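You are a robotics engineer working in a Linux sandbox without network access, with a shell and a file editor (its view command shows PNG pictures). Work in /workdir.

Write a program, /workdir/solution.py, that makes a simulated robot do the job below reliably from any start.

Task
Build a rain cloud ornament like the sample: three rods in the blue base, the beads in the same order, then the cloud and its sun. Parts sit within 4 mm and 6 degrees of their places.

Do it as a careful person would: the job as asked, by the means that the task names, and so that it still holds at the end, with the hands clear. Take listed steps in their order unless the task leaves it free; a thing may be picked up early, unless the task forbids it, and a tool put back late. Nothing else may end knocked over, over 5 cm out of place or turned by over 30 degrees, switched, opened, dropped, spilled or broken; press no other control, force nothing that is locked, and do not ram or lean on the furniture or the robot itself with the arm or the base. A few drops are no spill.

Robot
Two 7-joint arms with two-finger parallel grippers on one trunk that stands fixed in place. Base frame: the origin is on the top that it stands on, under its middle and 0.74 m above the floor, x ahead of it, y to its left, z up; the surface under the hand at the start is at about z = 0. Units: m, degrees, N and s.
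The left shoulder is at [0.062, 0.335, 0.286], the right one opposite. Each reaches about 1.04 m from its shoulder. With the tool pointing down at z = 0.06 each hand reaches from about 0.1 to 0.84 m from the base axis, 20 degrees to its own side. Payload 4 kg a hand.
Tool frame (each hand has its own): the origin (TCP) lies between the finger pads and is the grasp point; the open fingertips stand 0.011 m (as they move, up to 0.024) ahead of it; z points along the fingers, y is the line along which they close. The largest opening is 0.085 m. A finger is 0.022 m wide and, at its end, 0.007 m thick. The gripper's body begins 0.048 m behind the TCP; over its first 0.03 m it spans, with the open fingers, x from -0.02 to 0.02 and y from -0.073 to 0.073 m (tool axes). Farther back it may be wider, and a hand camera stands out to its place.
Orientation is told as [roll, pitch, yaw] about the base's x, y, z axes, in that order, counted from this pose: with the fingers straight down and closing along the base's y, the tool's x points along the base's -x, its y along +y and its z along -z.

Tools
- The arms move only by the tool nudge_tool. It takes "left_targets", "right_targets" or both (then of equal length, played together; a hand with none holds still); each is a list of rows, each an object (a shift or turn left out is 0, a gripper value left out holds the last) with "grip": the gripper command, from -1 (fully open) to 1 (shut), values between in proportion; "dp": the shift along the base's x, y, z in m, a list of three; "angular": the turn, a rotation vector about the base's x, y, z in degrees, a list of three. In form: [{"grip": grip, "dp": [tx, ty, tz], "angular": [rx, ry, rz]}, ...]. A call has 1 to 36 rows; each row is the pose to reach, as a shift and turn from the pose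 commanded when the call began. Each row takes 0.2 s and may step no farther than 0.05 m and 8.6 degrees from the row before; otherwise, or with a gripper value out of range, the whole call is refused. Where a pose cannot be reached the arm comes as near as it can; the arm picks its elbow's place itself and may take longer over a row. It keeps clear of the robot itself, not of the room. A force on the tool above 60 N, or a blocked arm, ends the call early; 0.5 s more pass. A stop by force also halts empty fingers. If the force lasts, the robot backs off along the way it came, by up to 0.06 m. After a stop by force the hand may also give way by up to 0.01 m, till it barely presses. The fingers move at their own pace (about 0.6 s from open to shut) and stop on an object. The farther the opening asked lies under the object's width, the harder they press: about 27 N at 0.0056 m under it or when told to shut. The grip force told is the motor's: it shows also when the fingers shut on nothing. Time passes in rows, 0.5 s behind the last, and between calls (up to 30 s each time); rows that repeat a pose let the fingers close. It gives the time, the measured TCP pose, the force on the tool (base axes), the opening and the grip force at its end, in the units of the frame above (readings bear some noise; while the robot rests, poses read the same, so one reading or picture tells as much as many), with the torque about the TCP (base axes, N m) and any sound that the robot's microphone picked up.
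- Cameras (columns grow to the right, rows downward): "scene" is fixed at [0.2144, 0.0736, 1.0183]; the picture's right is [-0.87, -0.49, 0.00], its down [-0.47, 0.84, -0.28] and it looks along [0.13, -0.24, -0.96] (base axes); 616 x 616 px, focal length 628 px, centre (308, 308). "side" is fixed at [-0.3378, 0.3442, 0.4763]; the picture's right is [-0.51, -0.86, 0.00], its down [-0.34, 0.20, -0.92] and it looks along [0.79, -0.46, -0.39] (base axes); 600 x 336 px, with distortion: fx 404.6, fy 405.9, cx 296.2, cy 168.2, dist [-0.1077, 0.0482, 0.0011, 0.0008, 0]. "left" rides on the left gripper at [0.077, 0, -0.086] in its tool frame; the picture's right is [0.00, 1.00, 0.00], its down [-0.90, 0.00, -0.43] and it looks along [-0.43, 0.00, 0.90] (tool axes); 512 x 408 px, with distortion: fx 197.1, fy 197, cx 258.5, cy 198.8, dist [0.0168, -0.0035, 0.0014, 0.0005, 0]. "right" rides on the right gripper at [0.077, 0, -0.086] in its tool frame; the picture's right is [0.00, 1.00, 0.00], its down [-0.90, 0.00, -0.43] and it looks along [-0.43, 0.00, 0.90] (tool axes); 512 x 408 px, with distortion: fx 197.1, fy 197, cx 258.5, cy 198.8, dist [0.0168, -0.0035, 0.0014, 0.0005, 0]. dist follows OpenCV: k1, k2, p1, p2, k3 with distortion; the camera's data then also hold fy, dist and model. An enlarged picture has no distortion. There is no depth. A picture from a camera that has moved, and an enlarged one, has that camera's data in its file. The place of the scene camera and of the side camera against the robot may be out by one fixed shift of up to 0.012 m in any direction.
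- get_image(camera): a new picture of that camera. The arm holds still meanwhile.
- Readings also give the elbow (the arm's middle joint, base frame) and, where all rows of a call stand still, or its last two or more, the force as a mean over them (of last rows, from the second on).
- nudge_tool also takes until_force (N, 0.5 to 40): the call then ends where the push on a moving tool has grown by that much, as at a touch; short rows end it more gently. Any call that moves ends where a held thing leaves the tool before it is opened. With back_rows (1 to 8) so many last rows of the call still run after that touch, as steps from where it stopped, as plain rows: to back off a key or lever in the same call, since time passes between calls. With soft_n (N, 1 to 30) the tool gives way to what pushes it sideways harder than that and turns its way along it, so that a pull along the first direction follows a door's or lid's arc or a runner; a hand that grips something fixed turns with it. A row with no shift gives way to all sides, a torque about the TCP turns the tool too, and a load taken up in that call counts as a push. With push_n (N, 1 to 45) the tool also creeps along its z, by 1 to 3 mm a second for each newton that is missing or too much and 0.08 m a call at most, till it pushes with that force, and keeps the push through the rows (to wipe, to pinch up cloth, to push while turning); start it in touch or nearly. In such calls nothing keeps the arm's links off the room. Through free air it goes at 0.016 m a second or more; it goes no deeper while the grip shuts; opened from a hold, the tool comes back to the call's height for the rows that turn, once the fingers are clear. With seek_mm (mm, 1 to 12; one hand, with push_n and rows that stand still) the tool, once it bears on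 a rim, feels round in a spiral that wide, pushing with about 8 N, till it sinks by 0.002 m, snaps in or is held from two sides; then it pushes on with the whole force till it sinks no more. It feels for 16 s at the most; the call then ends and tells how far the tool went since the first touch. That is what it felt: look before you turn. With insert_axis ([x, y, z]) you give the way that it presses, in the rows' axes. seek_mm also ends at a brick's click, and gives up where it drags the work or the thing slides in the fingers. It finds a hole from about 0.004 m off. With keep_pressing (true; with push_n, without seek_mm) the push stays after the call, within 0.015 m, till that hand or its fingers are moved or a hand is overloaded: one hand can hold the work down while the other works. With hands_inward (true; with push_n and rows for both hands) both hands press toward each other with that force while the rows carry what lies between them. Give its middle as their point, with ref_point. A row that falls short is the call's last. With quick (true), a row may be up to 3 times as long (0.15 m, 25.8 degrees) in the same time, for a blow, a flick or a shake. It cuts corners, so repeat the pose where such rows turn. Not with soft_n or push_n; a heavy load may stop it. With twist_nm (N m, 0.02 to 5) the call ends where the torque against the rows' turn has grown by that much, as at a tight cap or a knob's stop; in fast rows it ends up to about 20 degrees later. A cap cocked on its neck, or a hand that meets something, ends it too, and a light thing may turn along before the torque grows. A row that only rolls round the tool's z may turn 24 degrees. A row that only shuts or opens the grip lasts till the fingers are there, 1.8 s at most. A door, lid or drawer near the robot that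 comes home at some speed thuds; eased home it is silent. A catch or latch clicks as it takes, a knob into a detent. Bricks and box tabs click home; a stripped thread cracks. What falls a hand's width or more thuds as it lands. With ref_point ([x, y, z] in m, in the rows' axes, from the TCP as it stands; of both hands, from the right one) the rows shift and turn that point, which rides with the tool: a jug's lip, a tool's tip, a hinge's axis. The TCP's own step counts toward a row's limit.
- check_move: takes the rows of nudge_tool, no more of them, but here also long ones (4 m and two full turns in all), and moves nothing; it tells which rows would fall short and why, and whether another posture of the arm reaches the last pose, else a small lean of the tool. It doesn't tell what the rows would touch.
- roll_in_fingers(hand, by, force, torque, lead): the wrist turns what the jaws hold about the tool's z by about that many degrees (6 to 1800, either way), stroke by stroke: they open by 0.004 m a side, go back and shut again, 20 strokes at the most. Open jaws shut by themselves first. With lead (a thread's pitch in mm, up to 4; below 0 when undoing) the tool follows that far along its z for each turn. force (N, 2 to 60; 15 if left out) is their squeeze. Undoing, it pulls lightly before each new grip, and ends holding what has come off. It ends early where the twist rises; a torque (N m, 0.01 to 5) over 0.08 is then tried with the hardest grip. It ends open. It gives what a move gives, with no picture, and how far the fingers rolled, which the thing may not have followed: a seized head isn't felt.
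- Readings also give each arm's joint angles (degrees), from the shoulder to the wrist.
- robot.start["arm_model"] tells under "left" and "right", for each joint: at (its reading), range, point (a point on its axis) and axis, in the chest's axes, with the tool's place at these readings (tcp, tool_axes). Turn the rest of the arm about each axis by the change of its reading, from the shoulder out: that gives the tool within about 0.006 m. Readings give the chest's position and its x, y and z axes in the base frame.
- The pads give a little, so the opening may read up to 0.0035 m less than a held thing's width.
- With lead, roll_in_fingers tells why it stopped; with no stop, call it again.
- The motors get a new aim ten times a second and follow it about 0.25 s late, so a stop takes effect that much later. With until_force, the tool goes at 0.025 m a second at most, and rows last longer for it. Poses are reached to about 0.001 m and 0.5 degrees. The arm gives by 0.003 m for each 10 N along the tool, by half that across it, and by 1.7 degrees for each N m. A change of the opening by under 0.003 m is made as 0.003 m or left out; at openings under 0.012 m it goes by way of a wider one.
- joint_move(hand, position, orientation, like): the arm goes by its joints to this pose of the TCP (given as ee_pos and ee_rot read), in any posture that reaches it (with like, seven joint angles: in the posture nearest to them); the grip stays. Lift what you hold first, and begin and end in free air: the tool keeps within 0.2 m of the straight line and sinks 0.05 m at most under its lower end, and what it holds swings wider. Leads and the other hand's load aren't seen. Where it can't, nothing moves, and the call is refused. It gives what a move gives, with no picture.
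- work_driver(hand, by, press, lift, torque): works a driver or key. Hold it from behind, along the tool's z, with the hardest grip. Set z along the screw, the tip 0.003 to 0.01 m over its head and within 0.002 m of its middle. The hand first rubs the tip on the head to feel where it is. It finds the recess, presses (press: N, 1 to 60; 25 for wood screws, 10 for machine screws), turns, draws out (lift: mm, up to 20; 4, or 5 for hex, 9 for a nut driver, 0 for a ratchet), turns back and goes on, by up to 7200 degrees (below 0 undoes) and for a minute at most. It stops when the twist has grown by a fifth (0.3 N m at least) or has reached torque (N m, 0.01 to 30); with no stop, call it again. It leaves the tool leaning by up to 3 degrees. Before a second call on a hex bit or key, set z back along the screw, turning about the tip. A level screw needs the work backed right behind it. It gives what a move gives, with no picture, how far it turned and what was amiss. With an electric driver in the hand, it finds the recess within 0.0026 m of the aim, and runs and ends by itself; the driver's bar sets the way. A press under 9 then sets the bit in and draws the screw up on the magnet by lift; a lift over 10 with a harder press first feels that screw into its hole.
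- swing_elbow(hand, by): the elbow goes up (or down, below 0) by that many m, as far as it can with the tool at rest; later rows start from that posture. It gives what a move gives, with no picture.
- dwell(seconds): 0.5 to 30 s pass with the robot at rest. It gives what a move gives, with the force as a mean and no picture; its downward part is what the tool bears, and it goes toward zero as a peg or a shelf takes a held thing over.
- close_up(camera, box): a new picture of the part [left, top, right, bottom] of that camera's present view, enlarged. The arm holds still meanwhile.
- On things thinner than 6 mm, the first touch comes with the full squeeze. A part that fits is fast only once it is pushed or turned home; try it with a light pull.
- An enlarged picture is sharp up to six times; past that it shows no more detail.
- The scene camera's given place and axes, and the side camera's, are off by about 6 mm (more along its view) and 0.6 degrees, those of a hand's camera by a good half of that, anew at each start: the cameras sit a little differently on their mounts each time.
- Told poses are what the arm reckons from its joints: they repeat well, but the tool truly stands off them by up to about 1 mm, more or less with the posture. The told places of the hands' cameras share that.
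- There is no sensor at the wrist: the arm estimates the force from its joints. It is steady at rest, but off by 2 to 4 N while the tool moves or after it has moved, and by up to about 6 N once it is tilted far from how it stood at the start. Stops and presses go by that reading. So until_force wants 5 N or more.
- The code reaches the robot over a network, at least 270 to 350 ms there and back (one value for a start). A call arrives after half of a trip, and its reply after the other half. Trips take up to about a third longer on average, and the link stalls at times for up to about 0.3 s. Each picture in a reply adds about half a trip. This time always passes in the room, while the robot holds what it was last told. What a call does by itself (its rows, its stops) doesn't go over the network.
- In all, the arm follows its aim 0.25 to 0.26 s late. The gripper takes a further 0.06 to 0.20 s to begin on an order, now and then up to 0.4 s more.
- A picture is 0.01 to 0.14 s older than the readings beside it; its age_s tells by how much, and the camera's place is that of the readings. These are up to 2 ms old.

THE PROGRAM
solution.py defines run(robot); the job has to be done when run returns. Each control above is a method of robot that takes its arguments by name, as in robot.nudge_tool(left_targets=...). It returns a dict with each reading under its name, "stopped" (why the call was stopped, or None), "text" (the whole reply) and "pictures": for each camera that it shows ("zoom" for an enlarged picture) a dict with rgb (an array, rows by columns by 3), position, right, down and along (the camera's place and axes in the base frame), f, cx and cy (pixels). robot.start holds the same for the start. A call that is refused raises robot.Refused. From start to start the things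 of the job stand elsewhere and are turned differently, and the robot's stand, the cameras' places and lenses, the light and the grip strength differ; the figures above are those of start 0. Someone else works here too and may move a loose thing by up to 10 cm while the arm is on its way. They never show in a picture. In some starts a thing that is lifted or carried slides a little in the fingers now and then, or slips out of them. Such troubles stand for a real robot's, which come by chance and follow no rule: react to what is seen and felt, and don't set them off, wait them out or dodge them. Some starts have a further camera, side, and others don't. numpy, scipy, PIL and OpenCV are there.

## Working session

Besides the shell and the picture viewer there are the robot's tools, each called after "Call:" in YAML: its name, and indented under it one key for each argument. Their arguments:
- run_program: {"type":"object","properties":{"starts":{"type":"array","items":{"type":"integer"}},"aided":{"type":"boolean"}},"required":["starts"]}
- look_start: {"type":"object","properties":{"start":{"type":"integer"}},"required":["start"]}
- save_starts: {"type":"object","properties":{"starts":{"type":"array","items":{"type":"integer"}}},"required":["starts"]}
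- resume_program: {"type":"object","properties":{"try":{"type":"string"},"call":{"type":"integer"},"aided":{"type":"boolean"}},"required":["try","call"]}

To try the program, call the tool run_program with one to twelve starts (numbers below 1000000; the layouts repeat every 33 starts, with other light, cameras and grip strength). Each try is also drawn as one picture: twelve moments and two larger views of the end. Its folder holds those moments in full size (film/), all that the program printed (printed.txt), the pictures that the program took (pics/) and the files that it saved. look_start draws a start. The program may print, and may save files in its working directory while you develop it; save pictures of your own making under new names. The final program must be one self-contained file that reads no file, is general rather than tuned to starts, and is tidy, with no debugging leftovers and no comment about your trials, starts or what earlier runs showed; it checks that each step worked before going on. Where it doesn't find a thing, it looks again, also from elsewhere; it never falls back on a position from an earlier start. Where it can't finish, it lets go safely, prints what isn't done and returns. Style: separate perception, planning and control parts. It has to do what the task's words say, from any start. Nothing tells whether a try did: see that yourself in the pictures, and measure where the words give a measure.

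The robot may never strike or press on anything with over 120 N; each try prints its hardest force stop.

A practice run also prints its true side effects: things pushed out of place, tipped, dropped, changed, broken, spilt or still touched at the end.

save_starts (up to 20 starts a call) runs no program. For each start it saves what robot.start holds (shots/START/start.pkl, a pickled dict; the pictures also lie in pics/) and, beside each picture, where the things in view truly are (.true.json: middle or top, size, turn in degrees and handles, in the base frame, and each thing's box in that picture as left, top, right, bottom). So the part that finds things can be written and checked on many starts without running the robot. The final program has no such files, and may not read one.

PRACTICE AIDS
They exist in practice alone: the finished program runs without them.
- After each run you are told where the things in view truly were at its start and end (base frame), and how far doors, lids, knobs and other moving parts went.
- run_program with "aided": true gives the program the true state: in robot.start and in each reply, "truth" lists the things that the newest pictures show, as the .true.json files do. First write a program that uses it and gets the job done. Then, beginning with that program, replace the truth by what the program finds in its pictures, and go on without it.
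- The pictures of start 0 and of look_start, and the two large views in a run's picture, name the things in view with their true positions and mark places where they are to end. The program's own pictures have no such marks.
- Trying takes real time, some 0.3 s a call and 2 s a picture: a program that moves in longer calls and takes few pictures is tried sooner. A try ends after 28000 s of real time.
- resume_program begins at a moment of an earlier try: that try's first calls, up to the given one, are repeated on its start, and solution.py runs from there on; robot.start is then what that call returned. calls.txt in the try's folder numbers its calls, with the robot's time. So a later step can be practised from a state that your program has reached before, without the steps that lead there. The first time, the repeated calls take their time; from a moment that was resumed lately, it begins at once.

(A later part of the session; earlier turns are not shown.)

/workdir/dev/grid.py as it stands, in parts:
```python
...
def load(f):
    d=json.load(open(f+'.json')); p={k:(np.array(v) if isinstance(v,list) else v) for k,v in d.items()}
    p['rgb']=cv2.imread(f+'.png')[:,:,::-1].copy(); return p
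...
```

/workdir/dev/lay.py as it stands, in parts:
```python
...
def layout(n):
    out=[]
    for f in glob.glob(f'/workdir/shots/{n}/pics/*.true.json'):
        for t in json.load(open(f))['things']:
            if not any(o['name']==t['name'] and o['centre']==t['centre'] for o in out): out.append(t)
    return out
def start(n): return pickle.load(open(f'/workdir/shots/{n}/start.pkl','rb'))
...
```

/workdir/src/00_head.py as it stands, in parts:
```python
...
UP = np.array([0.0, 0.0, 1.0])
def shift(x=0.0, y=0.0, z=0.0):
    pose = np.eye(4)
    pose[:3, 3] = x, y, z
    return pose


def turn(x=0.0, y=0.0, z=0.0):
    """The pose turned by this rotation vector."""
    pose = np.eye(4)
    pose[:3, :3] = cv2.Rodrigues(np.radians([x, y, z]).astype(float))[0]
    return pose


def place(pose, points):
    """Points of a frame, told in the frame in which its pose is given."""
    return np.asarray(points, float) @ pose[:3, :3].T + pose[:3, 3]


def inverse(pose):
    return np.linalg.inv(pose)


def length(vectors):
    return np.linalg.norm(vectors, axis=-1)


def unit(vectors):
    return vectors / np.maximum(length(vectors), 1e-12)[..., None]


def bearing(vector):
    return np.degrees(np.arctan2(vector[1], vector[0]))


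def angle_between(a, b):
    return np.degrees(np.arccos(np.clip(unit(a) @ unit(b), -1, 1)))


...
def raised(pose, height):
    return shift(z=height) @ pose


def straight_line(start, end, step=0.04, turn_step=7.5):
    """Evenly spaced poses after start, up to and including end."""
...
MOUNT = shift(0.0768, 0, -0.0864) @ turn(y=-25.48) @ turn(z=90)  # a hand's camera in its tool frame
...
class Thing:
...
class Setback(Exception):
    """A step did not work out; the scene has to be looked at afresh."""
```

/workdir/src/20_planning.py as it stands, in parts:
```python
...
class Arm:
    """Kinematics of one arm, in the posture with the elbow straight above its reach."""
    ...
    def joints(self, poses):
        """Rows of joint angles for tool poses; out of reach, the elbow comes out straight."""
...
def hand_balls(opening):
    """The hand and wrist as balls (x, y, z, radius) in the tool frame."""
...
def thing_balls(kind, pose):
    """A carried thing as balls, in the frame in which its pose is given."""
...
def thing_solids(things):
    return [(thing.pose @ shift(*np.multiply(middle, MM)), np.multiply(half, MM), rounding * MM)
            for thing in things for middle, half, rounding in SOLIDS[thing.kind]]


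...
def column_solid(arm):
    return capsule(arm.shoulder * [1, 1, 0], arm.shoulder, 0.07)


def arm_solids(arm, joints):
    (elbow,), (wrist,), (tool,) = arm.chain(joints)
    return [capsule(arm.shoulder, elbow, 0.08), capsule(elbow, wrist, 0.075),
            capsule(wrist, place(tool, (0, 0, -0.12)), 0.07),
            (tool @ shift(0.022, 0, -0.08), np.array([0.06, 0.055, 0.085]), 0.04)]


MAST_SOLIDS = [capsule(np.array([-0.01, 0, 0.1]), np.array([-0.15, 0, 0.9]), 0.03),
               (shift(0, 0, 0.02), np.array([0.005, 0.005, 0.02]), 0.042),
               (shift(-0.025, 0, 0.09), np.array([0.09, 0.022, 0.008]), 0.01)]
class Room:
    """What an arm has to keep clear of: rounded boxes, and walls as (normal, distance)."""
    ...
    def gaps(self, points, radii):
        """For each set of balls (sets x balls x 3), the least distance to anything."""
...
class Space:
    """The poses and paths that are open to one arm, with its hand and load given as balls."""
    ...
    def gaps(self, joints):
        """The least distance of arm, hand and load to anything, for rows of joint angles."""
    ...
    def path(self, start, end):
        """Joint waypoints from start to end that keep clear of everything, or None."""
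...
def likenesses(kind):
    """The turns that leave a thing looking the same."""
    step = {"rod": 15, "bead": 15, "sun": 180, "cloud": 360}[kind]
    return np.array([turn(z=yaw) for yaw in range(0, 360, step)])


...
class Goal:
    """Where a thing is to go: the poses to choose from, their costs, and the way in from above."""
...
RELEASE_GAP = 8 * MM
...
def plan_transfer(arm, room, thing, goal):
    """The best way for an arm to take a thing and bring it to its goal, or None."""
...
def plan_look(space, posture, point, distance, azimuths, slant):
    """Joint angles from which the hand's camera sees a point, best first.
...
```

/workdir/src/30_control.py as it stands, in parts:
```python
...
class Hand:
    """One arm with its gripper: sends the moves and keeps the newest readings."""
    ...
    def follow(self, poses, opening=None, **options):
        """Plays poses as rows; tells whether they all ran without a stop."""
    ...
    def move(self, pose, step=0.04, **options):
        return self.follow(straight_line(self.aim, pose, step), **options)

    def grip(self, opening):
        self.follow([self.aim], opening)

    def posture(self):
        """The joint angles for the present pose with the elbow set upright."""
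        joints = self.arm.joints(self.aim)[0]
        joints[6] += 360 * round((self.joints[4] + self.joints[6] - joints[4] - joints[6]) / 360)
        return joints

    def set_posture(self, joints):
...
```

```bash
cd /workdir && cat > dev/wrap.py <<'EOF'


import pickle as _pickle, time as _time, traceback as _tb
class _Logged:
    def __init__(s, robot):
        s._r, s.start, s.Refused, s.calls, s.clock = robot, robot.start, robot.Refused, [], 0
        s._add('start', {}, robot.start)
    def _add(s, name, args, reply):
        r = dict(reply)
        r['pictures'] = {k: {a: b for a, b in p.items() if a != 'rgb'} for k, p in (reply.get('pictures') or {}).items()}
        s.calls.append(dict(name=name, args=args, reply=r, notes=[])); s.last = reply; s.clock = reply.get('clock', s.clock)
    def __getattr__(s, name):
        def call(**args):
            try: reply = getattr(s._r, name)(**args)
            except s.Refused as e:
                s._add(name, args, {'refused': str(e)}); note('REFUSED', name, str(e)[:300]); raise
            s._add(name, args, reply)
            if reply.get('stopped'): note('stopped', name, reply['stopped'])
            return reply
        return call
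_R = None
def note(*a, **data):
    if a:
        with open('notes.txt', 'a') as f: print(f'[{len(_R.calls)-1} t={_R.clock:.0f} cpu={_time.process_time():.0f}]', *a, file=f)
    if data: _R.calls[-1]['notes'].append(data)
_run = run
def run(robot):
    global _R
    np.set_printoptions(precision=1, suppress=True, linewidth=200)
    _R = _Logged(robot)
    try: _run(_R)
    except Exception: print(_tb.format_exc()[-900:]); note(_tb.format_exc())
    finally: _pickle.dump(_R.calls, open('calls.pkl', 'wb'))
EOF
cat > dev/job_aided.py <<'EOF'


KN={'ornament base':'base','raindrop bead':'bead','brass rod':'rod','plywood cloud':'cloud','plywood sun':'sun','sample ornament':'sample','rod holder':'holder','bead board':'board'}
def tpose(t):
    c=t['centre']; return shift(c[0],c[1],t['foot_top_z'][0])@turn(z=t['yaw'])
def run(robot):
    hands=[Hand(robot,n) for n in ('left','right')]
    things=[Thing(KN[t['name']],tpose(t),'lying' if t['tilt']>30 else '') for t in robot.start['truth']]
    one=lambda k:[t for t in things if t.kind==k][0]
    base=one('base')
    if not any(t.kind=='holder' for t in things): things.append(Thing('holder',one('sun').pose@shift(-0.055,-0.005,-0.01)))
    walls=[[1,0,0.66],[0,-1,0.72]]
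    def fresh(thing,near=None):
        near=thing.middle if near is None else near
        c=[t for t in robot.last.get('truth',[]) if KN[t['name']]==thing.kind]
        return min(c,key=lambda t:length(t['centre']-near)) if c else None
    def zoom(h,point,radius,tag):
        v=place(inverse(h.pose@MOUNT),point); u=258+197*v[0]/v[2]; w=199+197*v[1]/v[2]; r=min(max(197*radius/v[2],34),200)
        w=np.clip(w,r,408-r); u=np.clip(u,r*1.25,512-r*1.25)
        robot.close_up(camera=h.name,box=[int(b) for b in (u-r*1.25,w-r,u+r*1.25,w+r)]); note(tag=tag,pose=h.pose,opening=h.opening,hand=h.name,load=h.load and (h.load.kind,h.load.pose))
    def room(h,skip=None,arm=True):
        o=hands[1-hands.index(h)]
        return Room(thing_solids([t for t in things if t is not skip])+MAST_SOLIDS+[column_solid(o.arm)]+(arm_solids(o.arm,o.joints) if arm else []),walls)
    def space(h):
        b=hand_balls(h.opening)
        if h.load: b=np.vstack([b,thing_balls(h.load.kind,h.load.pose)])
        return Space(h.arm,b,room(h))
    def travel(h,q):
        way=space(h).path(h.posture(),q)
        if way is None: raise Setback('no path')
        if not h.travel(way): raise Setback('travel stopped')
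    PARK={'left':np.array([40,-5,0,80,0,105,0.]),'right':np.array([40,-25,0,100,0,105,0.])}
    def park(h):
        q=PARK[h.name].copy(); q[0]*=-h.arm.side*(1 if h.name=='left' else -1)
        if np.abs(h.joints-q).max()>8: travel(h,q)
    for h in hands:
        q=np.array([h.posture()[0],-5,0,80,0,105,0.]); h.move(raised(h.aim,0.42-h.aim[2,3])); h.set_posture(np.clip(h.posture(),Arm.LOW,Arm.HIGH)); h.travel([h.posture(),q]); park(h)
    for h in hands:
        for pan in (10,-40,-90):
            q=np.array([-h.arm.side*pan*(1 if h.name=='left' else -1),-5,0,85,0,95,0.])
            if space(h).gaps(q)[0]<0.02: q[0]*=0.8
            travel(h,q)
            for l in (0,256):
                robot.close_up(camera=h.name,box=[l,20,l+256,224]); note(tag='survey',pose=h.pose,opening=h.opening,hand=h.name,load=None)
        park(h)
    def look(point,dist,az,slant,radius,tag,hs=None):
        for h in hs or sorted(hands,key=lambda h:length(h.pose[:3,3]-point)):
            q=next(plan_look(Space(h.arm,hand_balls(h.opening),room(h,arm=False)),h.posture(),point,dist,az,slant),None)
            if q is not None:
                park(hands[1-hands.index(h)]); travel(h,q); zoom(h,point,radius,tag); return
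        note('no look',tag)
    s=one('sample'); y=bearing(s.pose[:3,0])
    look(place(s.pose,(0,-0.03,0.12)),0.26,[y-90],55,0.14,'sample')
    for h in hands:
        for a in (0,120,240): look(place(base.pose,(0,0,0.03)),0.2,[bearing(base.pose[:3,0])-90+a],35,0.1,'base',[h])
    for k in('holder','cloud'):
        t=one(k); y=bearing(t.pose[:3,0]); look(t.middle+[0,0,0.03],0.25,[y-90,y+90],35,0.13,k)
    def transfer(kind,seat,entry,lifts=(0,)):
        best=None
        poses=np.array([raised(base.pose@seat@s,l) for l in lifts for s in likenesses(kind)])
        goal=Goal(poses,np.array([l/0.015 for l in lifts for s in likenesses(kind)]),entry+0.015)
        for t in [t for t in things if t.kind==kind and not t.colour][:9]:
            for h in hands:
                p=plan_transfer(h.arm,room(h,t,False),t,goal)
                if p:
                    p.cost+=1.0*(h.pose[2,3]>0.42)
                    if not best or p.cost<best[1].cost: best=h,p
            if best: break
        if not best: note('no plan',kind); return
        h,p=best; t=p.thing; park(hands[1-hands.index(h)])
        note('plan',kind,h.name,round(p.cost,2),'tilt',round(angle_between(p.pick[:3,2],-UP)),'lift',((p.put@p.hold.pose)[2,3]-(base.pose@seat)[2,3]).round(3))
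        travel(h,h.arm.joints(raised(p.pick,0.05))[0]); h.grip(max(p.opening,0.04))
        zoom(h,place(t.pose,(0,0,0.11)) if kind=='rod' else t.middle,{'cloud':0.085}.get(kind,0.035),'pre_'+kind)
        f=fresh(t); d=np.array(f['centre'][:2])-t.pose[:2,3] if f else np.ones(2)
        if length(d)>0.002:
            robot.get_image(camera=h.name)
            c=[x for x in robot.last['truth'] if KN[x['name']]==kind and not any(length(o.pose[:2,3]-x['centre'][:2])<0.006 for o in things if o is not t)]
            note('MOVED',kind,t.pose[:3,3].tolist(),c)
            if c and c[0]['tilt']<20: t.pose=tpose(c[0])
            else: t.colour='lost'
            return transfer(kind,seat,entry,lifts)
        h.follow(straight_line(h.aim,raised(p.pick,0.01),0.02)+[p.pick],p.opening); f0=h.force
        h.grip(0); note('grip',round(h.opening*1000,1),'err',(h.pose-p.pick)[:3,3]*1000,'F',f0,h.force)
        def inhand(tag):
            e=place(h.pose@p.hold.pose,(0,0,{'rod':.066,'bead':.0135,'cloud':.029,'sun':.029}[kind])); f=fresh(t,e)
            note(tag,'w',round(h.opening*1000,1),f and ((f['centre']-e)*1000,f['tilt']),'F',h.force)
        h.load=Thing(kind,p.hold.pose); things.remove(t)
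        def lost():
            if h.opening>p.hold.width-0.004: return False
            h.load=None; h.move(raised(h.aim,0.1),opening=0.085); park(h); robot.get_image(camera='scene')
            c=[x for x in robot.last['truth'] if KN[x['name']]==kind and not any(length(o.pose[:2,3]-x['centre'][:2])<0.006 for o in things if o.kind==kind)]
            note('LOST',kind,c)
            if c: t.pose=tpose(c[0]); t.colour='lying'*(c[0]['tilt']>20); things.append(t)
            return True
        h.move(raised(h.aim,0.05),0.02); inhand('lifted')
        if lost(): return transfer(kind,seat,entry,lifts)
        seated=base.pose@seat; rel=inverse(seated)@p.put; lift=(p.put@p.hold.pose)[2,3]-seated[2,3]
        hover=raised(p.put,entry-lift+0.012); back=-unit(hover[:3,0]*[1,1,0])*{'rod':0.008,'bead':0.022}.get(kind,0)
        try: travel(h,h.arm.joints(hover)[0])
        except Setback as e: note(e)
        if lost(): return transfer(kind,seat,entry,lifts)
        h.move(shift(*back)@hover)
        foot=place(h.pose@p.hold.pose,(0,0,0.01))
        zoom(h,foot,0.035,'stage_'+kind); zoom(h,foot,0.12,'wide_'+kind); inhand('staged')
        f=fresh(base)
        if f:
            if length(f['centre'][:2]-base.pose[:2,3])>0.0005: note('base moved',(f['centre'][:2]-base.pose[:2,3])*1000,f['yaw']-bearing(base.pose[:3,0]))
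            old=base.pose; base.pose=tpose(f)
            for o in things:
                if o.colour=='done': o.pose=base.pose@inverse(old)@o.pose
        put=base.pose@seat@rel
        h.move(raised(put,entry-lift+0.012)); h.move(raised(put,entry-lift+0.003)); z=lambda:round((h.pose[2,3]-put[2,3])*1000,1)
        ok=h.move(raised(put,entry-lift-0.007),0.002,until_force=7); note('entry',z(),h.force,ok)
        if ok and entry>0.03: ok=h.move(raised(put,0.008),0.005,until_force=8); note('down',z(),h.force,ok)
        if ok: ok=h.move(raised(put,-0.0015 if kind=='bead' else -0.008),0.002,until_force=8); note('seat',z(),h.force,ok)
        robot.dwell(seconds=0.5); inhand('seated'); note(robot.last[h.name+'_wrist_force'])
        if kind!='bead' and z()<10:
            h.follow([h.aim]*6,push_n=20); note('pushed',z(),h.force); h.aim=h.pose; inhand('pushed')
        h.grip(p.hold.width+RELEASE_GAP); h.load=None; t.pose=base.pose@seat; t.colour='done'; things.append(t)
        h.move(raised(put,max(entry-lift+0.012,0.045)),0.03); h.grip(0.05)
        zoom(h,t.middle+[0,0,0.03*(kind=='rod')],0.09,'post_'+kind); f=fresh(t); note('RESULT',kind,f and (place(inverse(base.pose),f['centre'])*1000,f['foot_top_z'],f['tilt']))
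    for x in (0,-.042,.042): transfer('rod',shift(x,0,0.006),0.024)
    for x in (0,-.042,.042):
        for k in range(3): transfer('bead',shift(x,0,0.03+0.027*k),0.108-0.027*k,(0,0.006,0.015,0.03,0.045))
    transfer('cloud',shift(0,0,0.126),0.012)
    transfer('sun',shift(0.048,0,0.126+0.022),0.014)
    y=bearing(base.pose[:3,0]); look(place(base.pose,(0,0,0.11)),0.26,[y-90,y+90],50,0.13,'final')
EOF
cat > dev/mock.py <<'EOF'
import sys,os,numpy as np,importlib.util
sys.path.insert(0,'/workdir/dev'); import lay
spec=importlib.util.spec_from_file_location('S','/workdir/solution.py'); S=importlib.util.module_from_spec(spec); sys.modules['S']=S; spec.loader.exec_module(S)
from scipy.spatial.transform import Rotation
class Mock:
    class Refused(Exception): pass
    def __init__(s,n):
        s.start=lay.start(n); s.start['truth']=lay.layout(n); s.start.setdefault('stopped',None); s.st={k:v for k,v in s.start.items() if k!='pictures'}
    def joint_move(s,hand,position,orientation,like):
        s.st.update({hand+'_ee_pos':position,hand+'_ee_rot':orientation,hand+'_joint angles':like}); return dict(s.st)
    def nudge_tool(s,**a):
        for h in('left','right'):
            r=a.get(h+'_targets')
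            if r:
                s.st[h+'_ee_pos']=np.add(s.st[h+'_ee_pos'],r[-1]['dp']); s.st[h+'_ee_rot']=(Rotation.from_rotvec(r[-1]['angular'],degrees=True)*Rotation.from_euler('xyz',s.st[h+'_ee_rot'],degrees=True)).as_euler('xyz',degrees=True)
                if 'grip' in r[0]: s.st[h+'_grip_width']=(1-r[0]['grip'])/2*.085 if r[0]['grip']<1 else s.st[h+'_grip_width']-0.008
        return dict(s.st)
    def close_up(s,**a): return dict(s.st)
    get_image=dwell=close_up
os.makedirs('/tmp/m',exist_ok=True); os.chdir('/tmp/m')
for n in sys.argv[1:]:
    open('notes.txt','w'); S.run(Mock(int(n))); os.system("grep -E 'plan|no look' notes.txt")
EOF
cat src/00_head.py src/20_planning.py src/30_control.py dev/job_aided.py dev/wrap.py > solution.py && time python dev/mock.py 0 13
```

```text
[56 t=0 cpu=1] plan rod right 0.65 tilt 20 lift 0.0
[78 t=0 cpu=1] plan rod right 0.74 tilt 20 lift 0.0
[99 t=0 cpu=1] plan rod right 0.66 tilt 20 lift 0.0
[122 t=0 cpu=1] plan bead right 2.0 tilt 38 lift 0.0
[145 t=0 cpu=1] plan bead right 1.89 tilt 38 lift -0.0
[167 t=0 cpu=1] plan bead right 1.78 tilt 14 lift 0.0
[190 t=0 cpu=2] plan bead right 5.14 tilt 14 lift 0.045
[212 t=0 cpu=2] plan bead right 3.22 tilt 14 lift 0.015
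[235 t=0 cpu=2] plan bead right 1.76 tilt 14 lift 0.0
[257 t=0 cpu=2] plan bead right 1.87 tilt 28 lift 0.0
[281 t=0 cpu=2] plan bead left 2.65 tilt 28 lift 0.0
[304 t=0 cpu=2] plan bead left 1.12 tilt 28 lift 0.0
[326 t=0 cpu=2] plan cloud left 0.49 tilt 12 lift -0.0
[351 t=0 cpu=2] plan sun right 2.18 tilt 0 lift -0.0
[54 t=0 cpu=3] plan rod left 1.41 tilt 20 lift 0.0
[76 t=0 cpu=3] plan rod left 0.61 tilt 20 lift 0.0
[101 t=0 cpu=3] plan rod right 2.51 tilt 20 lift 0.0
[122 t=0 cpu=3] plan bead left 5.99 tilt 14 lift 0.045
[143 t=0 cpu=4] plan bead left 3.21 tilt 14 lift 0.015
[163 t=0 cpu=4] plan bead left 1.65 tilt 14 lift 0.0
[183 t=0 cpu=4] plan bead left 4.92 tilt 14 lift 0.045
[203 t=0 cpu=4] plan bead left 3.1 tilt 14 lift 0.015
[223 t=0 cpu=4] plan bead left 1.69 tilt 14 lift 0.0
[244 t=0 cpu=5] plan bead left 1.88 tilt 28 lift 0.0
[266 t=0 cpu=5] plan bead left 2.14 tilt 28 lift 0.0
[286 t=0 cpu=5] plan bead left 1.07 tilt 28 lift 0.0
[307 t=0 cpu=5] plan cloud left 1.85 tilt 24 lift 0.0
[331 t=0 cpu=5] plan sun right 2.15 tilt 0 lift -0.0
real	0m5.016s
user	0m4.907s
sys	0m0.219s
```

Call:
run_program:
  starts: [0,8,10,13,20,21,22,23]
  aided: true

```text
start 0: the program ran to its end; ended at 766 s after 384 calls; force stops 0; side effects: none; picture: runs/007_start0/film.png
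truly, at the start (base frame, m): ornament base middle [0.492, -0.104, 0.015], turned 179.0 degrees; raindrop bead middle [0.311, 0.224, 0.014], turned -46.0 degrees; raindrop bead middle [0.472, 0.114, 0.014], turned -140.0 degrees; raindrop bead middle [0.331, -0.09, 0.014], turned -35.0 degrees; raindrop bead middle [0.334, -0.139, 0.014], turned -23.0 degrees; raindrop bead middle [0.337, -0.034, 0.014], turned -111.0 degrees; raindrop bead middle [0.472, -0.021, 0.014], turned 106.0 degrees; raindrop bead middle [0.245, 0.197, 0.014], turned 158.0 degrees; raindrop bead middle [0.189, -0.23, 0.014], turned 30.0 degrees; raindrop bead middle [0.441, 0.066, 0.014], turned 120.0 degrees; brass rod middle [0.396, -0.335, 0.076], turned -108.0 degrees; brass rod middle [0.382, -0.378, 0.076], turned -108.0 degrees; brass rod middle [0.368, -0.421, 0.076], turned -108.0 degrees; plywood cloud middle [0.343, -0.24, 0.029], turned -5.0 degrees; plywood sun middle [0.319, -0.426, 0.039], turned -108.0 degrees; sample ornament middle [0.537, -0.408, 0.121], turned -82.0 degrees
truly, at the end (base frame, m): ornament base middle [0.492, -0.104, 0.015], turned 179.0 degrees; raindrop bead middle [0.492, -0.104, 0.044], turned 89.0 degrees; raindrop bead middle [0.492, -0.103, 0.071], turned -22.0 degrees; raindrop bead middle [0.492, -0.104, 0.098], turned 23.0 degrees; raindrop bead middle [0.534, -0.104, 0.044], turned 44.0 degrees; raindrop bead middle [0.45, -0.103, 0.071], turned -154.0 degrees; raindrop bead middle [0.534, -0.104, 0.071], turned 133.0 degrees; raindrop bead middle [0.534, -0.104, 0.098], turned 20.0 degrees; raindrop bead middle [0.45, -0.103, 0.044], turned -166.0 degrees; raindrop bead middle [0.024, -0.2, 0.01], turned 168.0 degrees; brass rod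 middle [0.492, -0.104, 0.072], turned 58.0 degrees; brass rod middle [0.534, -0.104, 0.072], turned -16.0 degrees; brass rod middle [0.45, -0.103, 0.072], turned 134.0 degrees; plywood cloud middle [0.49, -0.104, 0.151], turned 179.0 degrees; plywood sun middle [0.461, -0.102, 0.18], turned 0.0 degrees; sample ornament middle [0.537, -0.408, 0.121], turned -82.0 degrees

start 8: the program ran to its end; ended at 810 s after 376 calls; force stops 0; side effects: none; picture: runs/007_start8/film.png
truly, at the start (base frame, m): ornament base middle [0.312, -0.082, 0.015], turned -93.0 degrees; raindrop bead middle [0.219, -0.058, 0.014], turned 58.0 degrees; raindrop bead middle [0.415, -0.011, 0.014], turned 84.0 degrees; raindrop bead middle [0.42, 0.102, 0.014], turned -4.0 degrees; raindrop bead middle [0.346, 0.142, 0.014], turned -103.0 degrees; raindrop bead middle [0.227, -0.172, 0.014], turned -42.0 degrees; raindrop bead middle [0.402, 0.177, 0.014], turned 164.0 degrees; raindrop bead middle [0.307, 0.277, 0.014], turned -99.0 degrees; raindrop bead middle [0.254, 0.163, 0.026], turned 76.0 degrees; raindrop bead middle [0.199, -0.111, 0.014], turned -39.0 degrees; brass rod middle [0.345, -0.288, 0.076], turned -86.0 degrees; brass rod middle [0.348, -0.333, 0.076], turned -86.0 degrees; brass rod middle [0.352, -0.378, 0.076], turned -86.0 degrees; plywood cloud middle [0.465, -0.122, 0.029], turned 34.0 degrees; plywood sun middle [0.308, -0.401, 0.039], turned -86.0 degrees; sample ornament middle [0.551, -0.355, 0.121], turned -70.0 degrees
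truly, at the end (base frame, m): ornament base middle [0.312, -0.082, 0.015], turned -93.0 degrees; raindrop bead middle [0.312, -0.082, 0.044], turned 19.0 degrees; raindrop bead middle [0.313, -0.082, 0.071], turned -162.0 degrees; raindrop bead middle [0.312, -0.082, 0.098], turned -152.0 degrees; raindrop bead middle [0.356, 0.18, 0.01], turned 134.0 degrees; raindrop bead middle [0.314, -0.041, 0.044], turned -147.0 degrees; raindrop bead middle [0.315, -0.041, 0.071], turned 2.0 degrees; raindrop bead middle [0.31, -0.124, 0.071], turned -108.0 degrees; raindrop bead middle [0.314, -0.04, 0.098], turned -132.0 degrees; raindrop bead middle [0.31, -0.125, 0.044], turned 13.0 degrees; brass rod middle [0.312, -0.082, 0.072], turned -32.0 degrees; brass rod middle [0.315, -0.04, 0.072], turned -35.0 degrees; brass rod middle [0.31, -0.124, 0.072], turned 164.0 degrees; plywood cloud middle [0.312, -0.083, 0.151], turned -93.0 degrees; plywood sun middle [0.312, -0.112, 0.18], turned -94.0 degrees; bead board middle [0.263, 0.136, 0.01], turned -77.0 degrees

start 10: the program ran to its end; ended at 165 s after 80 calls; force stops 0; side effects: none; picture: runs/007_start10/film.png
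truly, at the start (base frame, m): ornament base middle [0.375, -0.362, 0.015], turned -115.0 degrees; raindrop bead middle [0.2, -0.138, 0.014], turned 95.0 degrees; raindrop bead middle [0.377, -0.006, 0.014], turned -80.0 degrees; raindrop bead middle [0.172, 0.057, 0.026], turned 163.0 degrees; raindrop bead middle [0.325, -0.086, 0.014], turned -28.0 degrees; raindrop bead middle [0.136, -0.16, 0.014], turned 2.0 degrees; raindrop bead middle [0.338, -0.176, 0.014], turned 136.0 degrees; raindrop bead middle [0.26, 0.159, 0.014], turned 90.0 degrees; raindrop bead middle [0.378, -0.097, 0.014], turned 74.0 degrees; raindrop bead middle [0.201, 0.137, 0.026], turned -24.0 degrees; brass rod middle [0.254, -0.398, 0.076], turned -91.0 degrees; brass rod middle [0.254, -0.443, 0.076], turned -91.0 degrees; brass rod middle [0.253, -0.488, 0.076], turned -91.0 degrees; plywood cloud middle [0.156, -0.271, 0.029], turned -108.0 degrees; plywood sun middle [0.208, -0.507, 0.039], turned -91.0 degrees; sample ornament middle [0.523, -0.384, 0.121], turned -84.0 degrees
truly, at the end (base frame, m): ornament base middle [0.375, -0.362, 0.015], turned -115.0 degrees; raindrop bead middle [0.2, -0.138, 0.014], turned 95.0 degrees; raindrop bead middle [0.377, -0.006, 0.014], turned -80.0 degrees; raindrop bead middle [0.172, 0.057, 0.026], turned 163.0 degrees; raindrop bead middle [0.325, -0.086, 0.014], turned -28.0 degrees; raindrop bead middle [0.136, -0.16, 0.014], turned 2.0 degrees; raindrop bead middle [0.338, -0.176, 0.014], turned 136.0 degrees; raindrop bead middle [0.26, 0.159, 0.014], turned 90.0 degrees; raindrop bead middle [0.378, -0.097, 0.014], turned 74.0 degrees; raindrop bead middle [0.201, 0.137, 0.026], turned -24.0 degrees; brass rod middle [0.375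, -0.362, 0.072], turned -86.0 degrees; brass rod middle [0.254, -0.443, 0.076], turned -91.0 degrees; brass rod middle [0.253, -0.488, 0.076], turned -91.0 degrees; plywood cloud middle [0.156, -0.271, 0.029], turned -108.0 degrees; plywood sun middle [0.208, -0.507, 0.039], turned -91.0 degrees; sample ornament middle [0.523, -0.384, 0.121], turned -84.0 degrees
xpr>
    if not all(self.set_posture(joints) for joints in np.linspace(start, end, legs + 1)[1:]):
               ~~~~~~~~~~~~~~~~^^^^^^^^
  File "solution.py", line 534, in set_posture
    self._read(self.robot.joint_move(hand=self.name, position=pose[:3, 3].tolist(),
               ~~~~~~~~~~~~~~~~~~~~~^^^^^^^^^^^^^^^^^^^^^^^^^^^^^^^^^^^^^^^^^^^^^^^
                                     orientation=angles.tolist(), like=joints.tolist()))
                                     ^^^^^^^^^^^^^^^^^^^^^^^^^^^^^^^^^^^^^^^^^^^^^^^^^^
  File "solution.py", line 691, in call
    try: reply = getattr(s._r, name)(**args)
                 ~~~~~~~~~~~~~~~~~~~^^^^^^^^
           ~~~~~~~~~~~~^^
Refused: it found no way there; nothing moved

start 13: the program ran to its end; ended at 196 s after 85 calls; force stops 0; side effects: cloud rod is still touched; picture: runs/007_start13/film.png
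truly, at the start (base frame, m): ornament base middle [0.149, -0.188, 0.015], turned -5.0 degrees; raindrop bead middle [0.436, -0.03, 0.014], turned 33.0 degrees; raindrop bead middle [0.479, 0.085, 0.014], turned -15.0 degrees; raindrop bead middle [0.323, 0.162, 0.026], turned -73.0 degrees; raindrop bead middle [0.316, -0.186, 0.014], turned 76.0 degrees; raindrop bead middle [0.447, -0.109, 0.014], turned 172.0 degrees; raindrop bead middle [0.252, -0.096, 0.014], turned 172.0 degrees; raindrop bead middle [0.325, -0.014, 0.014], turned -41.0 degrees; raindrop bead middle [0.376, 0.214, 0.014], turned 110.0 degrees; raindrop bead middle [0.474, -0.195, 0.014], turned 17.0 degrees; brass rod middle [0.5, -0.311, 0.076], turned -117.0 degrees; brass rod middle [0.48, -0.351, 0.076], turned -117.0 degrees; brass rod middle [0.459, -0.391, 0.076], turned -117.0 degrees; plywood cloud middle [0.198, -0.356, 0.029], turned -132.0 degrees; plywood sun middle [0.41, -0.389, 0.039], turned -117.0 degrees; sample ornament middle [0.598, -0.384, 0.121], turned -89.0 degrees
truly, at the end (base frame, m): ornament base middle [0.149, -0.188, 0.015], turned -5.0 degrees; raindrop bead middle [0.436, -0.03, 0.014], turned 33.0 degrees; raindrop bead middle [0.479, 0.085, 0.014], turned -15.0 degrees; raindrop bead middle [0.323, 0.162, 0.026], turned -73.0 degrees; raindrop bead middle [0.316, -0.186, 0.014], turned 76.0 degrees; raindrop bead middle [0.447, -0.109, 0.014], turned 172.0 degrees; raindrop bead middle [0.252, -0.096, 0.014], turned 172.0 degrees; raindrop bead middle [0.325, -0.014, 0.014], turned -41.0 degrees; raindrop bead middle [0.376, 0.214, 0.014], turned 110.0 degrees; raindrop bead middle [0.474, -0.195, 0.014], turned 17.0 degrees; brass rod middle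 [0.149, -0.188, 0.072], turned -110.0 degrees; brass rod middle [0.48, -0.351, 0.126], turned -117.0 degrees; brass rod middle [0.46, -0.391, 0.076], turned -117.0 degrees; plywood cloud middle [0.198, -0.356, 0.029], turned -132.0 degrees; plywood sun middle [0.41, -0.389, 0.039], turned -117.0 degrees; rod holder middle [0.431, -0.337, 0.02], turned -117.0 degrees
xpr>
    if not all(self.set_posture(joints) for joints in np.linspace(start, end, legs + 1)[1:]):
               ~~~~~~~~~~~~~~~~^^^^^^^^
  File "solution.py", line 534, in set_posture
    self._read(self.robot.joint_move(hand=self.name, position=pose[:3, 3].tolist(),
               ~~~~~~~~~~~~~~~~~~~~~^^^^^^^^^^^^^^^^^^^^^^^^^^^^^^^^^^^^^^^^^^^^^^^
                                     orientation=angles.tolist(), like=joints.tolist()))
                                     ^^^^^^^^^^^^^^^^^^^^^^^^^^^^^^^^^^^^^^^^^^^^^^^^^^
  File "solution.py", line 691, in call
    try: reply = getattr(s._r, name)(**args)
                 ~~~~~~~~~~~~~~~~~~~^^^^^^^^
           ~~~~~~~~~~~~^^
Refused: it found no way there; nothing moved

start 20: the program ran to its end; ended at 630 s after 300 calls; force stops 0; side effects: bead blue is still touched; picture: runs/007_start20/film.png
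truly, at the start (base frame, m): ornament base middle [0.312, -0.095, 0.015], turned 105.0 degrees; raindrop bead middle [0.281, 0.217, 0.026], turned -16.0 degrees; raindrop bead middle [0.303, 0.302, 0.014], turned -6.0 degrees; raindrop bead middle [0.188, -0.028, 0.014], turned 15.0 degrees; raindrop bead middle [0.399, -0.127, 0.014], turned 141.0 degrees; raindrop bead middle [0.41, 0.287, 0.014], turned -101.0 degrees; raindrop bead middle [0.376, 0.336, 0.014], turned -115.0 degrees; raindrop bead middle [0.228, 0.309, 0.014], turned 37.0 degrees; raindrop bead middle [0.435, 0.006, 0.014], turned -121.0 degrees; raindrop bead middle [0.445, -0.072, 0.014], turned -33.0 degrees; brass rod middle [0.444, -0.259, 0.076], turned -107.0 degrees; brass rod middle [0.43, -0.302, 0.076], turned -107.0 degrees; brass rod middle [0.417, -0.345, 0.076], turned -107.0 degrees; plywood cloud middle [0.171, -0.233, 0.029], turned -95.0 degrees; plywood sun middle [0.369, -0.351, 0.039], turned -107.0 degrees; sample ornament middle [0.611, -0.278, 0.121], turned -60.0 degrees
truly, at the end (base frame, m): ornament base middle [0.312, -0.095, 0.015], turned 105.0 degrees; raindrop bead middle [0.312, -0.095, 0.044], turned 150.0 degrees; raindrop bead middle [0.313, -0.095, 0.071], turned -140.0 degrees; raindrop bead middle [0.186, -0.024, 0.014], turned 18.0 degrees; raindrop bead middle [0.312, -0.095, 0.098], turned -77.0 degrees; raindrop bead middle [0.323, -0.136, 0.044], turned -105.0 degrees; raindrop bead middle [0.323, -0.136, 0.071], turned -105.0 degrees; raindrop bead middle [0.323, -0.135, 0.098], turned 30.0 degrees; raindrop bead middle [0.301, -0.054, 0.044], turned -134.0 degrees; raindrop bead middle [0.445, -0.072, 0.185], turned -33.0 degrees; brass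 rod middle [0.312, -0.095, 0.072], turned 89.0 degrees; brass rod middle [0.323, -0.135, 0.072], turned 114.0 degrees; brass rod middle [0.301, -0.054, 0.072], turned -60.0 degrees; plywood cloud middle [0.171, -0.233, 0.029], turned -95.0 degrees; plywood sun middle [0.369, -0.351, 0.039], turned -107.0 degrees; rod holder middle [0.38, -0.297, 0.02], turned -107.0 degrees
xpr>
    if not all(self.set_posture(joints) for joints in np.linspace(start, end, legs + 1)[1:]):
               ~~~~~~~~~~~~~~~~^^^^^^^^
  File "solution.py", line 534, in set_posture
    self._read(self.robot.joint_move(hand=self.name, position=pose[:3, 3].tolist(),
               ~~~~~~~~~~~~~~~~~~~~~^^^^^^^^^^^^^^^^^^^^^^^^^^^^^^^^^^^^^^^^^^^^^^^
                                     orientation=angles.tolist(), like=joints.tolist()))
                                     ^^^^^^^^^^^^^^^^^^^^^^^^^^^^^^^^^^^^^^^^^^^^^^^^^^
  File "solution.py", line 691, in call
    try: reply = getattr(s._r, name)(**args)
                 ~~~~~~~~~~~~~~~~~~~^^^^^^^^
           ~~~~~~~~~~~~^^
Refused: it found no way there; nothing moved

start 21: the program ran to its end; ended at 697 s after 382 calls; force stops 0; side effects: none; picture: runs/007_start21/film.png
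truly, at the start (base frame, m): ornament base middle [0.415, -0.189, 0.015], turned -170.0 degrees; raindrop bead middle [0.309, -0.03, 0.014], turned -16.0 degrees; raindrop bead middle [0.446, 0.147, 0.014], turned -81.0 degrees; raindrop bead middle [0.289, -0.076, 0.014], turned 64.0 degrees; raindrop bead middle [0.265, -0.147, 0.014], turned 147.0 degrees; raindrop bead middle [0.411, -0.081, 0.014], turned 34.0 degrees; raindrop bead middle [0.197, -0.203, 0.014], turned -67.0 degrees; raindrop bead middle [0.451, -0.287, 0.014], turned -180.0 degrees; raindrop bead middle [0.361, 0.171, 0.026], turned -134.0 degrees; raindrop bead middle [0.361, -0.013, 0.014], turned -76.0 degrees; brass rod middle [0.285, -0.299, 0.076], turned -69.0 degrees; brass rod middle [0.301, -0.341, 0.076], turned -69.0 degrees; brass rod middle [0.316, -0.383, 0.076], turned -69.0 degrees; plywood cloud middle [0.521, -0.382, 0.029], turned 54.0 degrees; plywood sun middle [0.281, -0.417, 0.039], turned -69.0 degrees; sample ornament middle [0.631, -0.153, 0.121], turned -105.0 degrees
truly, at the end (base frame, m): ornament base middle [0.415, -0.189, 0.015], turned -170.0 degrees; raindrop bead middle [0.415, -0.189, 0.044], turned 62.0 degrees; raindrop bead middle [0.415, -0.189, 0.071], turned -60.0 degrees; raindrop bead middle [0.415, -0.189, 0.098], turned -148.0 degrees; raindrop bead middle [0.457, -0.182, 0.044], turned 20.0 degrees; raindrop bead middle [0.521, -0.181, 0.014], turned -88.0 degrees; raindrop bead middle [0.456, -0.181, 0.071], turned -73.0 degrees; raindrop bead middle [0.374, -0.196, 0.044], turned 168.0 degrees; raindrop bead middle [0.373, -0.196, 0.071], turned -28.0 degrees; raindrop bead middle [0.373, -0.196, 0.098], turned -116.0 degrees; brass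 rod middle [0.373, -0.196, 0.072], turned -51.0 degrees; brass rod middle [0.415, -0.189, 0.072], turned -45.0 degrees; brass rod middle [0.456, -0.182, 0.072], turned -80.0 degrees; plywood cloud middle [0.413, -0.189, 0.151], turned -171.0 degrees; plywood sun middle [0.386, -0.193, 0.179], turned 9.0 degrees; rod holder middle [0.257, -0.368, 0.02], turned -69.0 degrees

start 22: the program ran to its end; ended at 779 s after 409 calls; force stops 0; side effects: none; picture: runs/007_start22/film.png
truly, at the start (base frame, m): ornament base middle [0.187, -0.195, 0.015], turned 137.0 degrees; raindrop bead middle [0.403, -0.016, 0.014], turned 48.0 degrees; raindrop bead middle [0.252, 0.007, 0.026], turned -21.0 degrees; raindrop bead middle [0.166, 0.152, 0.014], turned -135.0 degrees; raindrop bead middle [0.282, -0.044, 0.014], turned 83.0 degrees; raindrop bead middle [0.379, 0.165, 0.014], turned -91.0 degrees; raindrop bead middle [0.328, -0.157, 0.014], turned -92.0 degrees; raindrop bead middle [0.349, -0.274, 0.014], turned -28.0 degrees; raindrop bead middle [0.419, -0.161, 0.014], turned 136.0 degrees; raindrop bead middle [0.352, -0.096, 0.014], turned 52.0 degrees; brass rod middle [0.306, -0.362, 0.076], turned -89.0 degrees; brass rod middle [0.306, -0.407, 0.076], turned -89.0 degrees; brass rod middle [0.307, -0.452, 0.076], turned -89.0 degrees; plywood cloud middle [0.392, -0.582, 0.029], turned 77.0 degrees; plywood sun middle [0.263, -0.473, 0.039], turned -89.0 degrees; sample ornament middle [0.593, -0.377, 0.121], turned -91.0 degrees
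truly, at the end (base frame, m): ornament base middle [0.187, -0.195, 0.015], turned 137.0 degrees; raindrop bead middle [0.188, -0.195, 0.044], turned -4.0 degrees; raindrop bead middle [0.188, -0.195, 0.071], turned 7.0 degrees; raindrop bead middle [0.187, -0.195, 0.098], turned -108.0 degrees; raindrop bead middle [0.157, -0.167, 0.098], turned -28.0 degrees; raindrop bead middle [0.218, -0.224, 0.044], turned -171.0 degrees; raindrop bead middle [0.218, -0.223, 0.071], turned -172.0 degrees; raindrop bead middle [0.219, -0.224, 0.098], turned -143.0 degrees; raindrop bead middle [0.157, -0.167, 0.044], turned -108.0 degrees; raindrop bead middle [0.157, -0.166, 0.071], turned 176.0 degrees; brass rod middle [0.188, -0.195, 0.072], turned -134.0 degrees; brass rod middle [0.218, -0.224, 0.072], turned -98.0 degrees; brass rod middle [0.157, -0.166, 0.072], turned -12.0 degrees; plywood cloud middle [0.187, -0.194, 0.151], turned 137.0 degrees; plywood sun middle [0.166, -0.174, 0.18], turned 137.0 degrees; bead board middle [0.238, 0.034, 0.01], turned -91.0 degrees

start 23: the program ran to its end; ended at 147 s after 64 calls; force stops 0; side effects: cloud rod is still touched; picture: runs/007_start23/film.png
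truly, at the start (base frame, m): ornament base middle [0.256, -0.176, 0.015], turned 78.0 degrees; raindrop bead middle [0.283, 0.237, 0.014], turned 38.0 degrees; raindrop bead middle [0.482, 0.143, 0.014], turned 141.0 degrees; raindrop bead middle [0.458, 0.01, 0.014], turned 145.0 degrees; raindrop bead middle [0.389, -0.173, 0.014], turned -107.0 degrees; raindrop bead middle [0.229, 0.212, 0.014], turned 89.0 degrees; raindrop bead middle [0.419, -0.124, 0.014], turned 37.0 degrees; raindrop bead middle [0.413, 0.205, 0.014], turned -160.0 degrees; raindrop bead middle [0.34, 0.192, 0.014], turned -169.0 degrees; raindrop bead middle [0.335, -0.038, 0.014], turned -93.0 degrees; brass rod middle [0.398, -0.321, 0.076], turned -90.0 degrees; brass rod middle [0.398, -0.366, 0.076], turned -90.0 degrees; brass rod middle [0.398, -0.411, 0.076], turned -90.0 degrees; plywood cloud middle [0.205, -0.472, 0.029], turned -35.0 degrees; plywood sun middle [0.353, -0.431, 0.039], turned -90.0 degrees; sample ornament middle [0.528, -0.414, 0.121], turned -107.0 degrees
truly, at the end (base frame, m): ornament base middle [0.256, -0.176, 0.015], turned 78.0 degrees; raindrop bead middle [0.283, 0.237, 0.014], turned 38.0 degrees; raindrop bead middle [0.482, 0.143, 0.014], turned 141.0 degrees; raindrop bead middle [0.458, 0.01, 0.014], turned 145.0 degrees; raindrop bead middle [0.389, -0.173, 0.014], turned -107.0 degrees; raindrop bead middle [0.229, 0.212, 0.014], turned 89.0 degrees; raindrop bead middle [0.419, -0.124, 0.014], turned 37.0 degrees; raindrop bead middle [0.413, 0.205, 0.014], turned -160.0 degrees; raindrop bead middle [0.34, 0.192, 0.014], turned -169.0 degrees; raindrop bead middle [0.335, -0.038, 0.014], turned -93.0 degrees; brass rod middle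 [0.398, -0.321, 0.126], turned -90.0 degrees; brass rod middle [0.398, -0.366, 0.076], turned -90.0 degrees; brass rod middle [0.398, -0.411, 0.076], turned -90.0 degrees; plywood cloud middle [0.205, -0.472, 0.029], turned -35.0 degrees; plywood sun middle [0.353, -0.431, 0.039], turned -90.0 degrees; rod holder middle [0.348, -0.376, 0.02], turned -90.0 degrees
xpr>
    if not all(self.set_posture(joints) for joints in np.linspace(start, end, legs + 1)[1:]):
               ~~~~~~~~~~~~~~~~^^^^^^^^
  File "solution.py", line 534, in set_posture
    self._read(self.robot.joint_move(hand=self.name, position=pose[:3, 3].tolist(),
               ~~~~~~~~~~~~~~~~~~~~~^^^^^^^^^^^^^^^^^^^^^^^^^^^^^^^^^^^^^^^^^^^^^^^
                                     orientation=angles.tolist(), like=joints.tolist()))
                                     ^^^^^^^^^^^^^^^^^^^^^^^^^^^^^^^^^^^^^^^^^^^^^^^^^^
  File "solution.py", line 691, in call
    try: reply = getattr(s._r, name)(**args)
                 ~~~~~~~~~~~~~~~~~~~^^^^^^^^
           ~~~~~~~~~~~~^^
Refused: it found no way there; nothing moved
```

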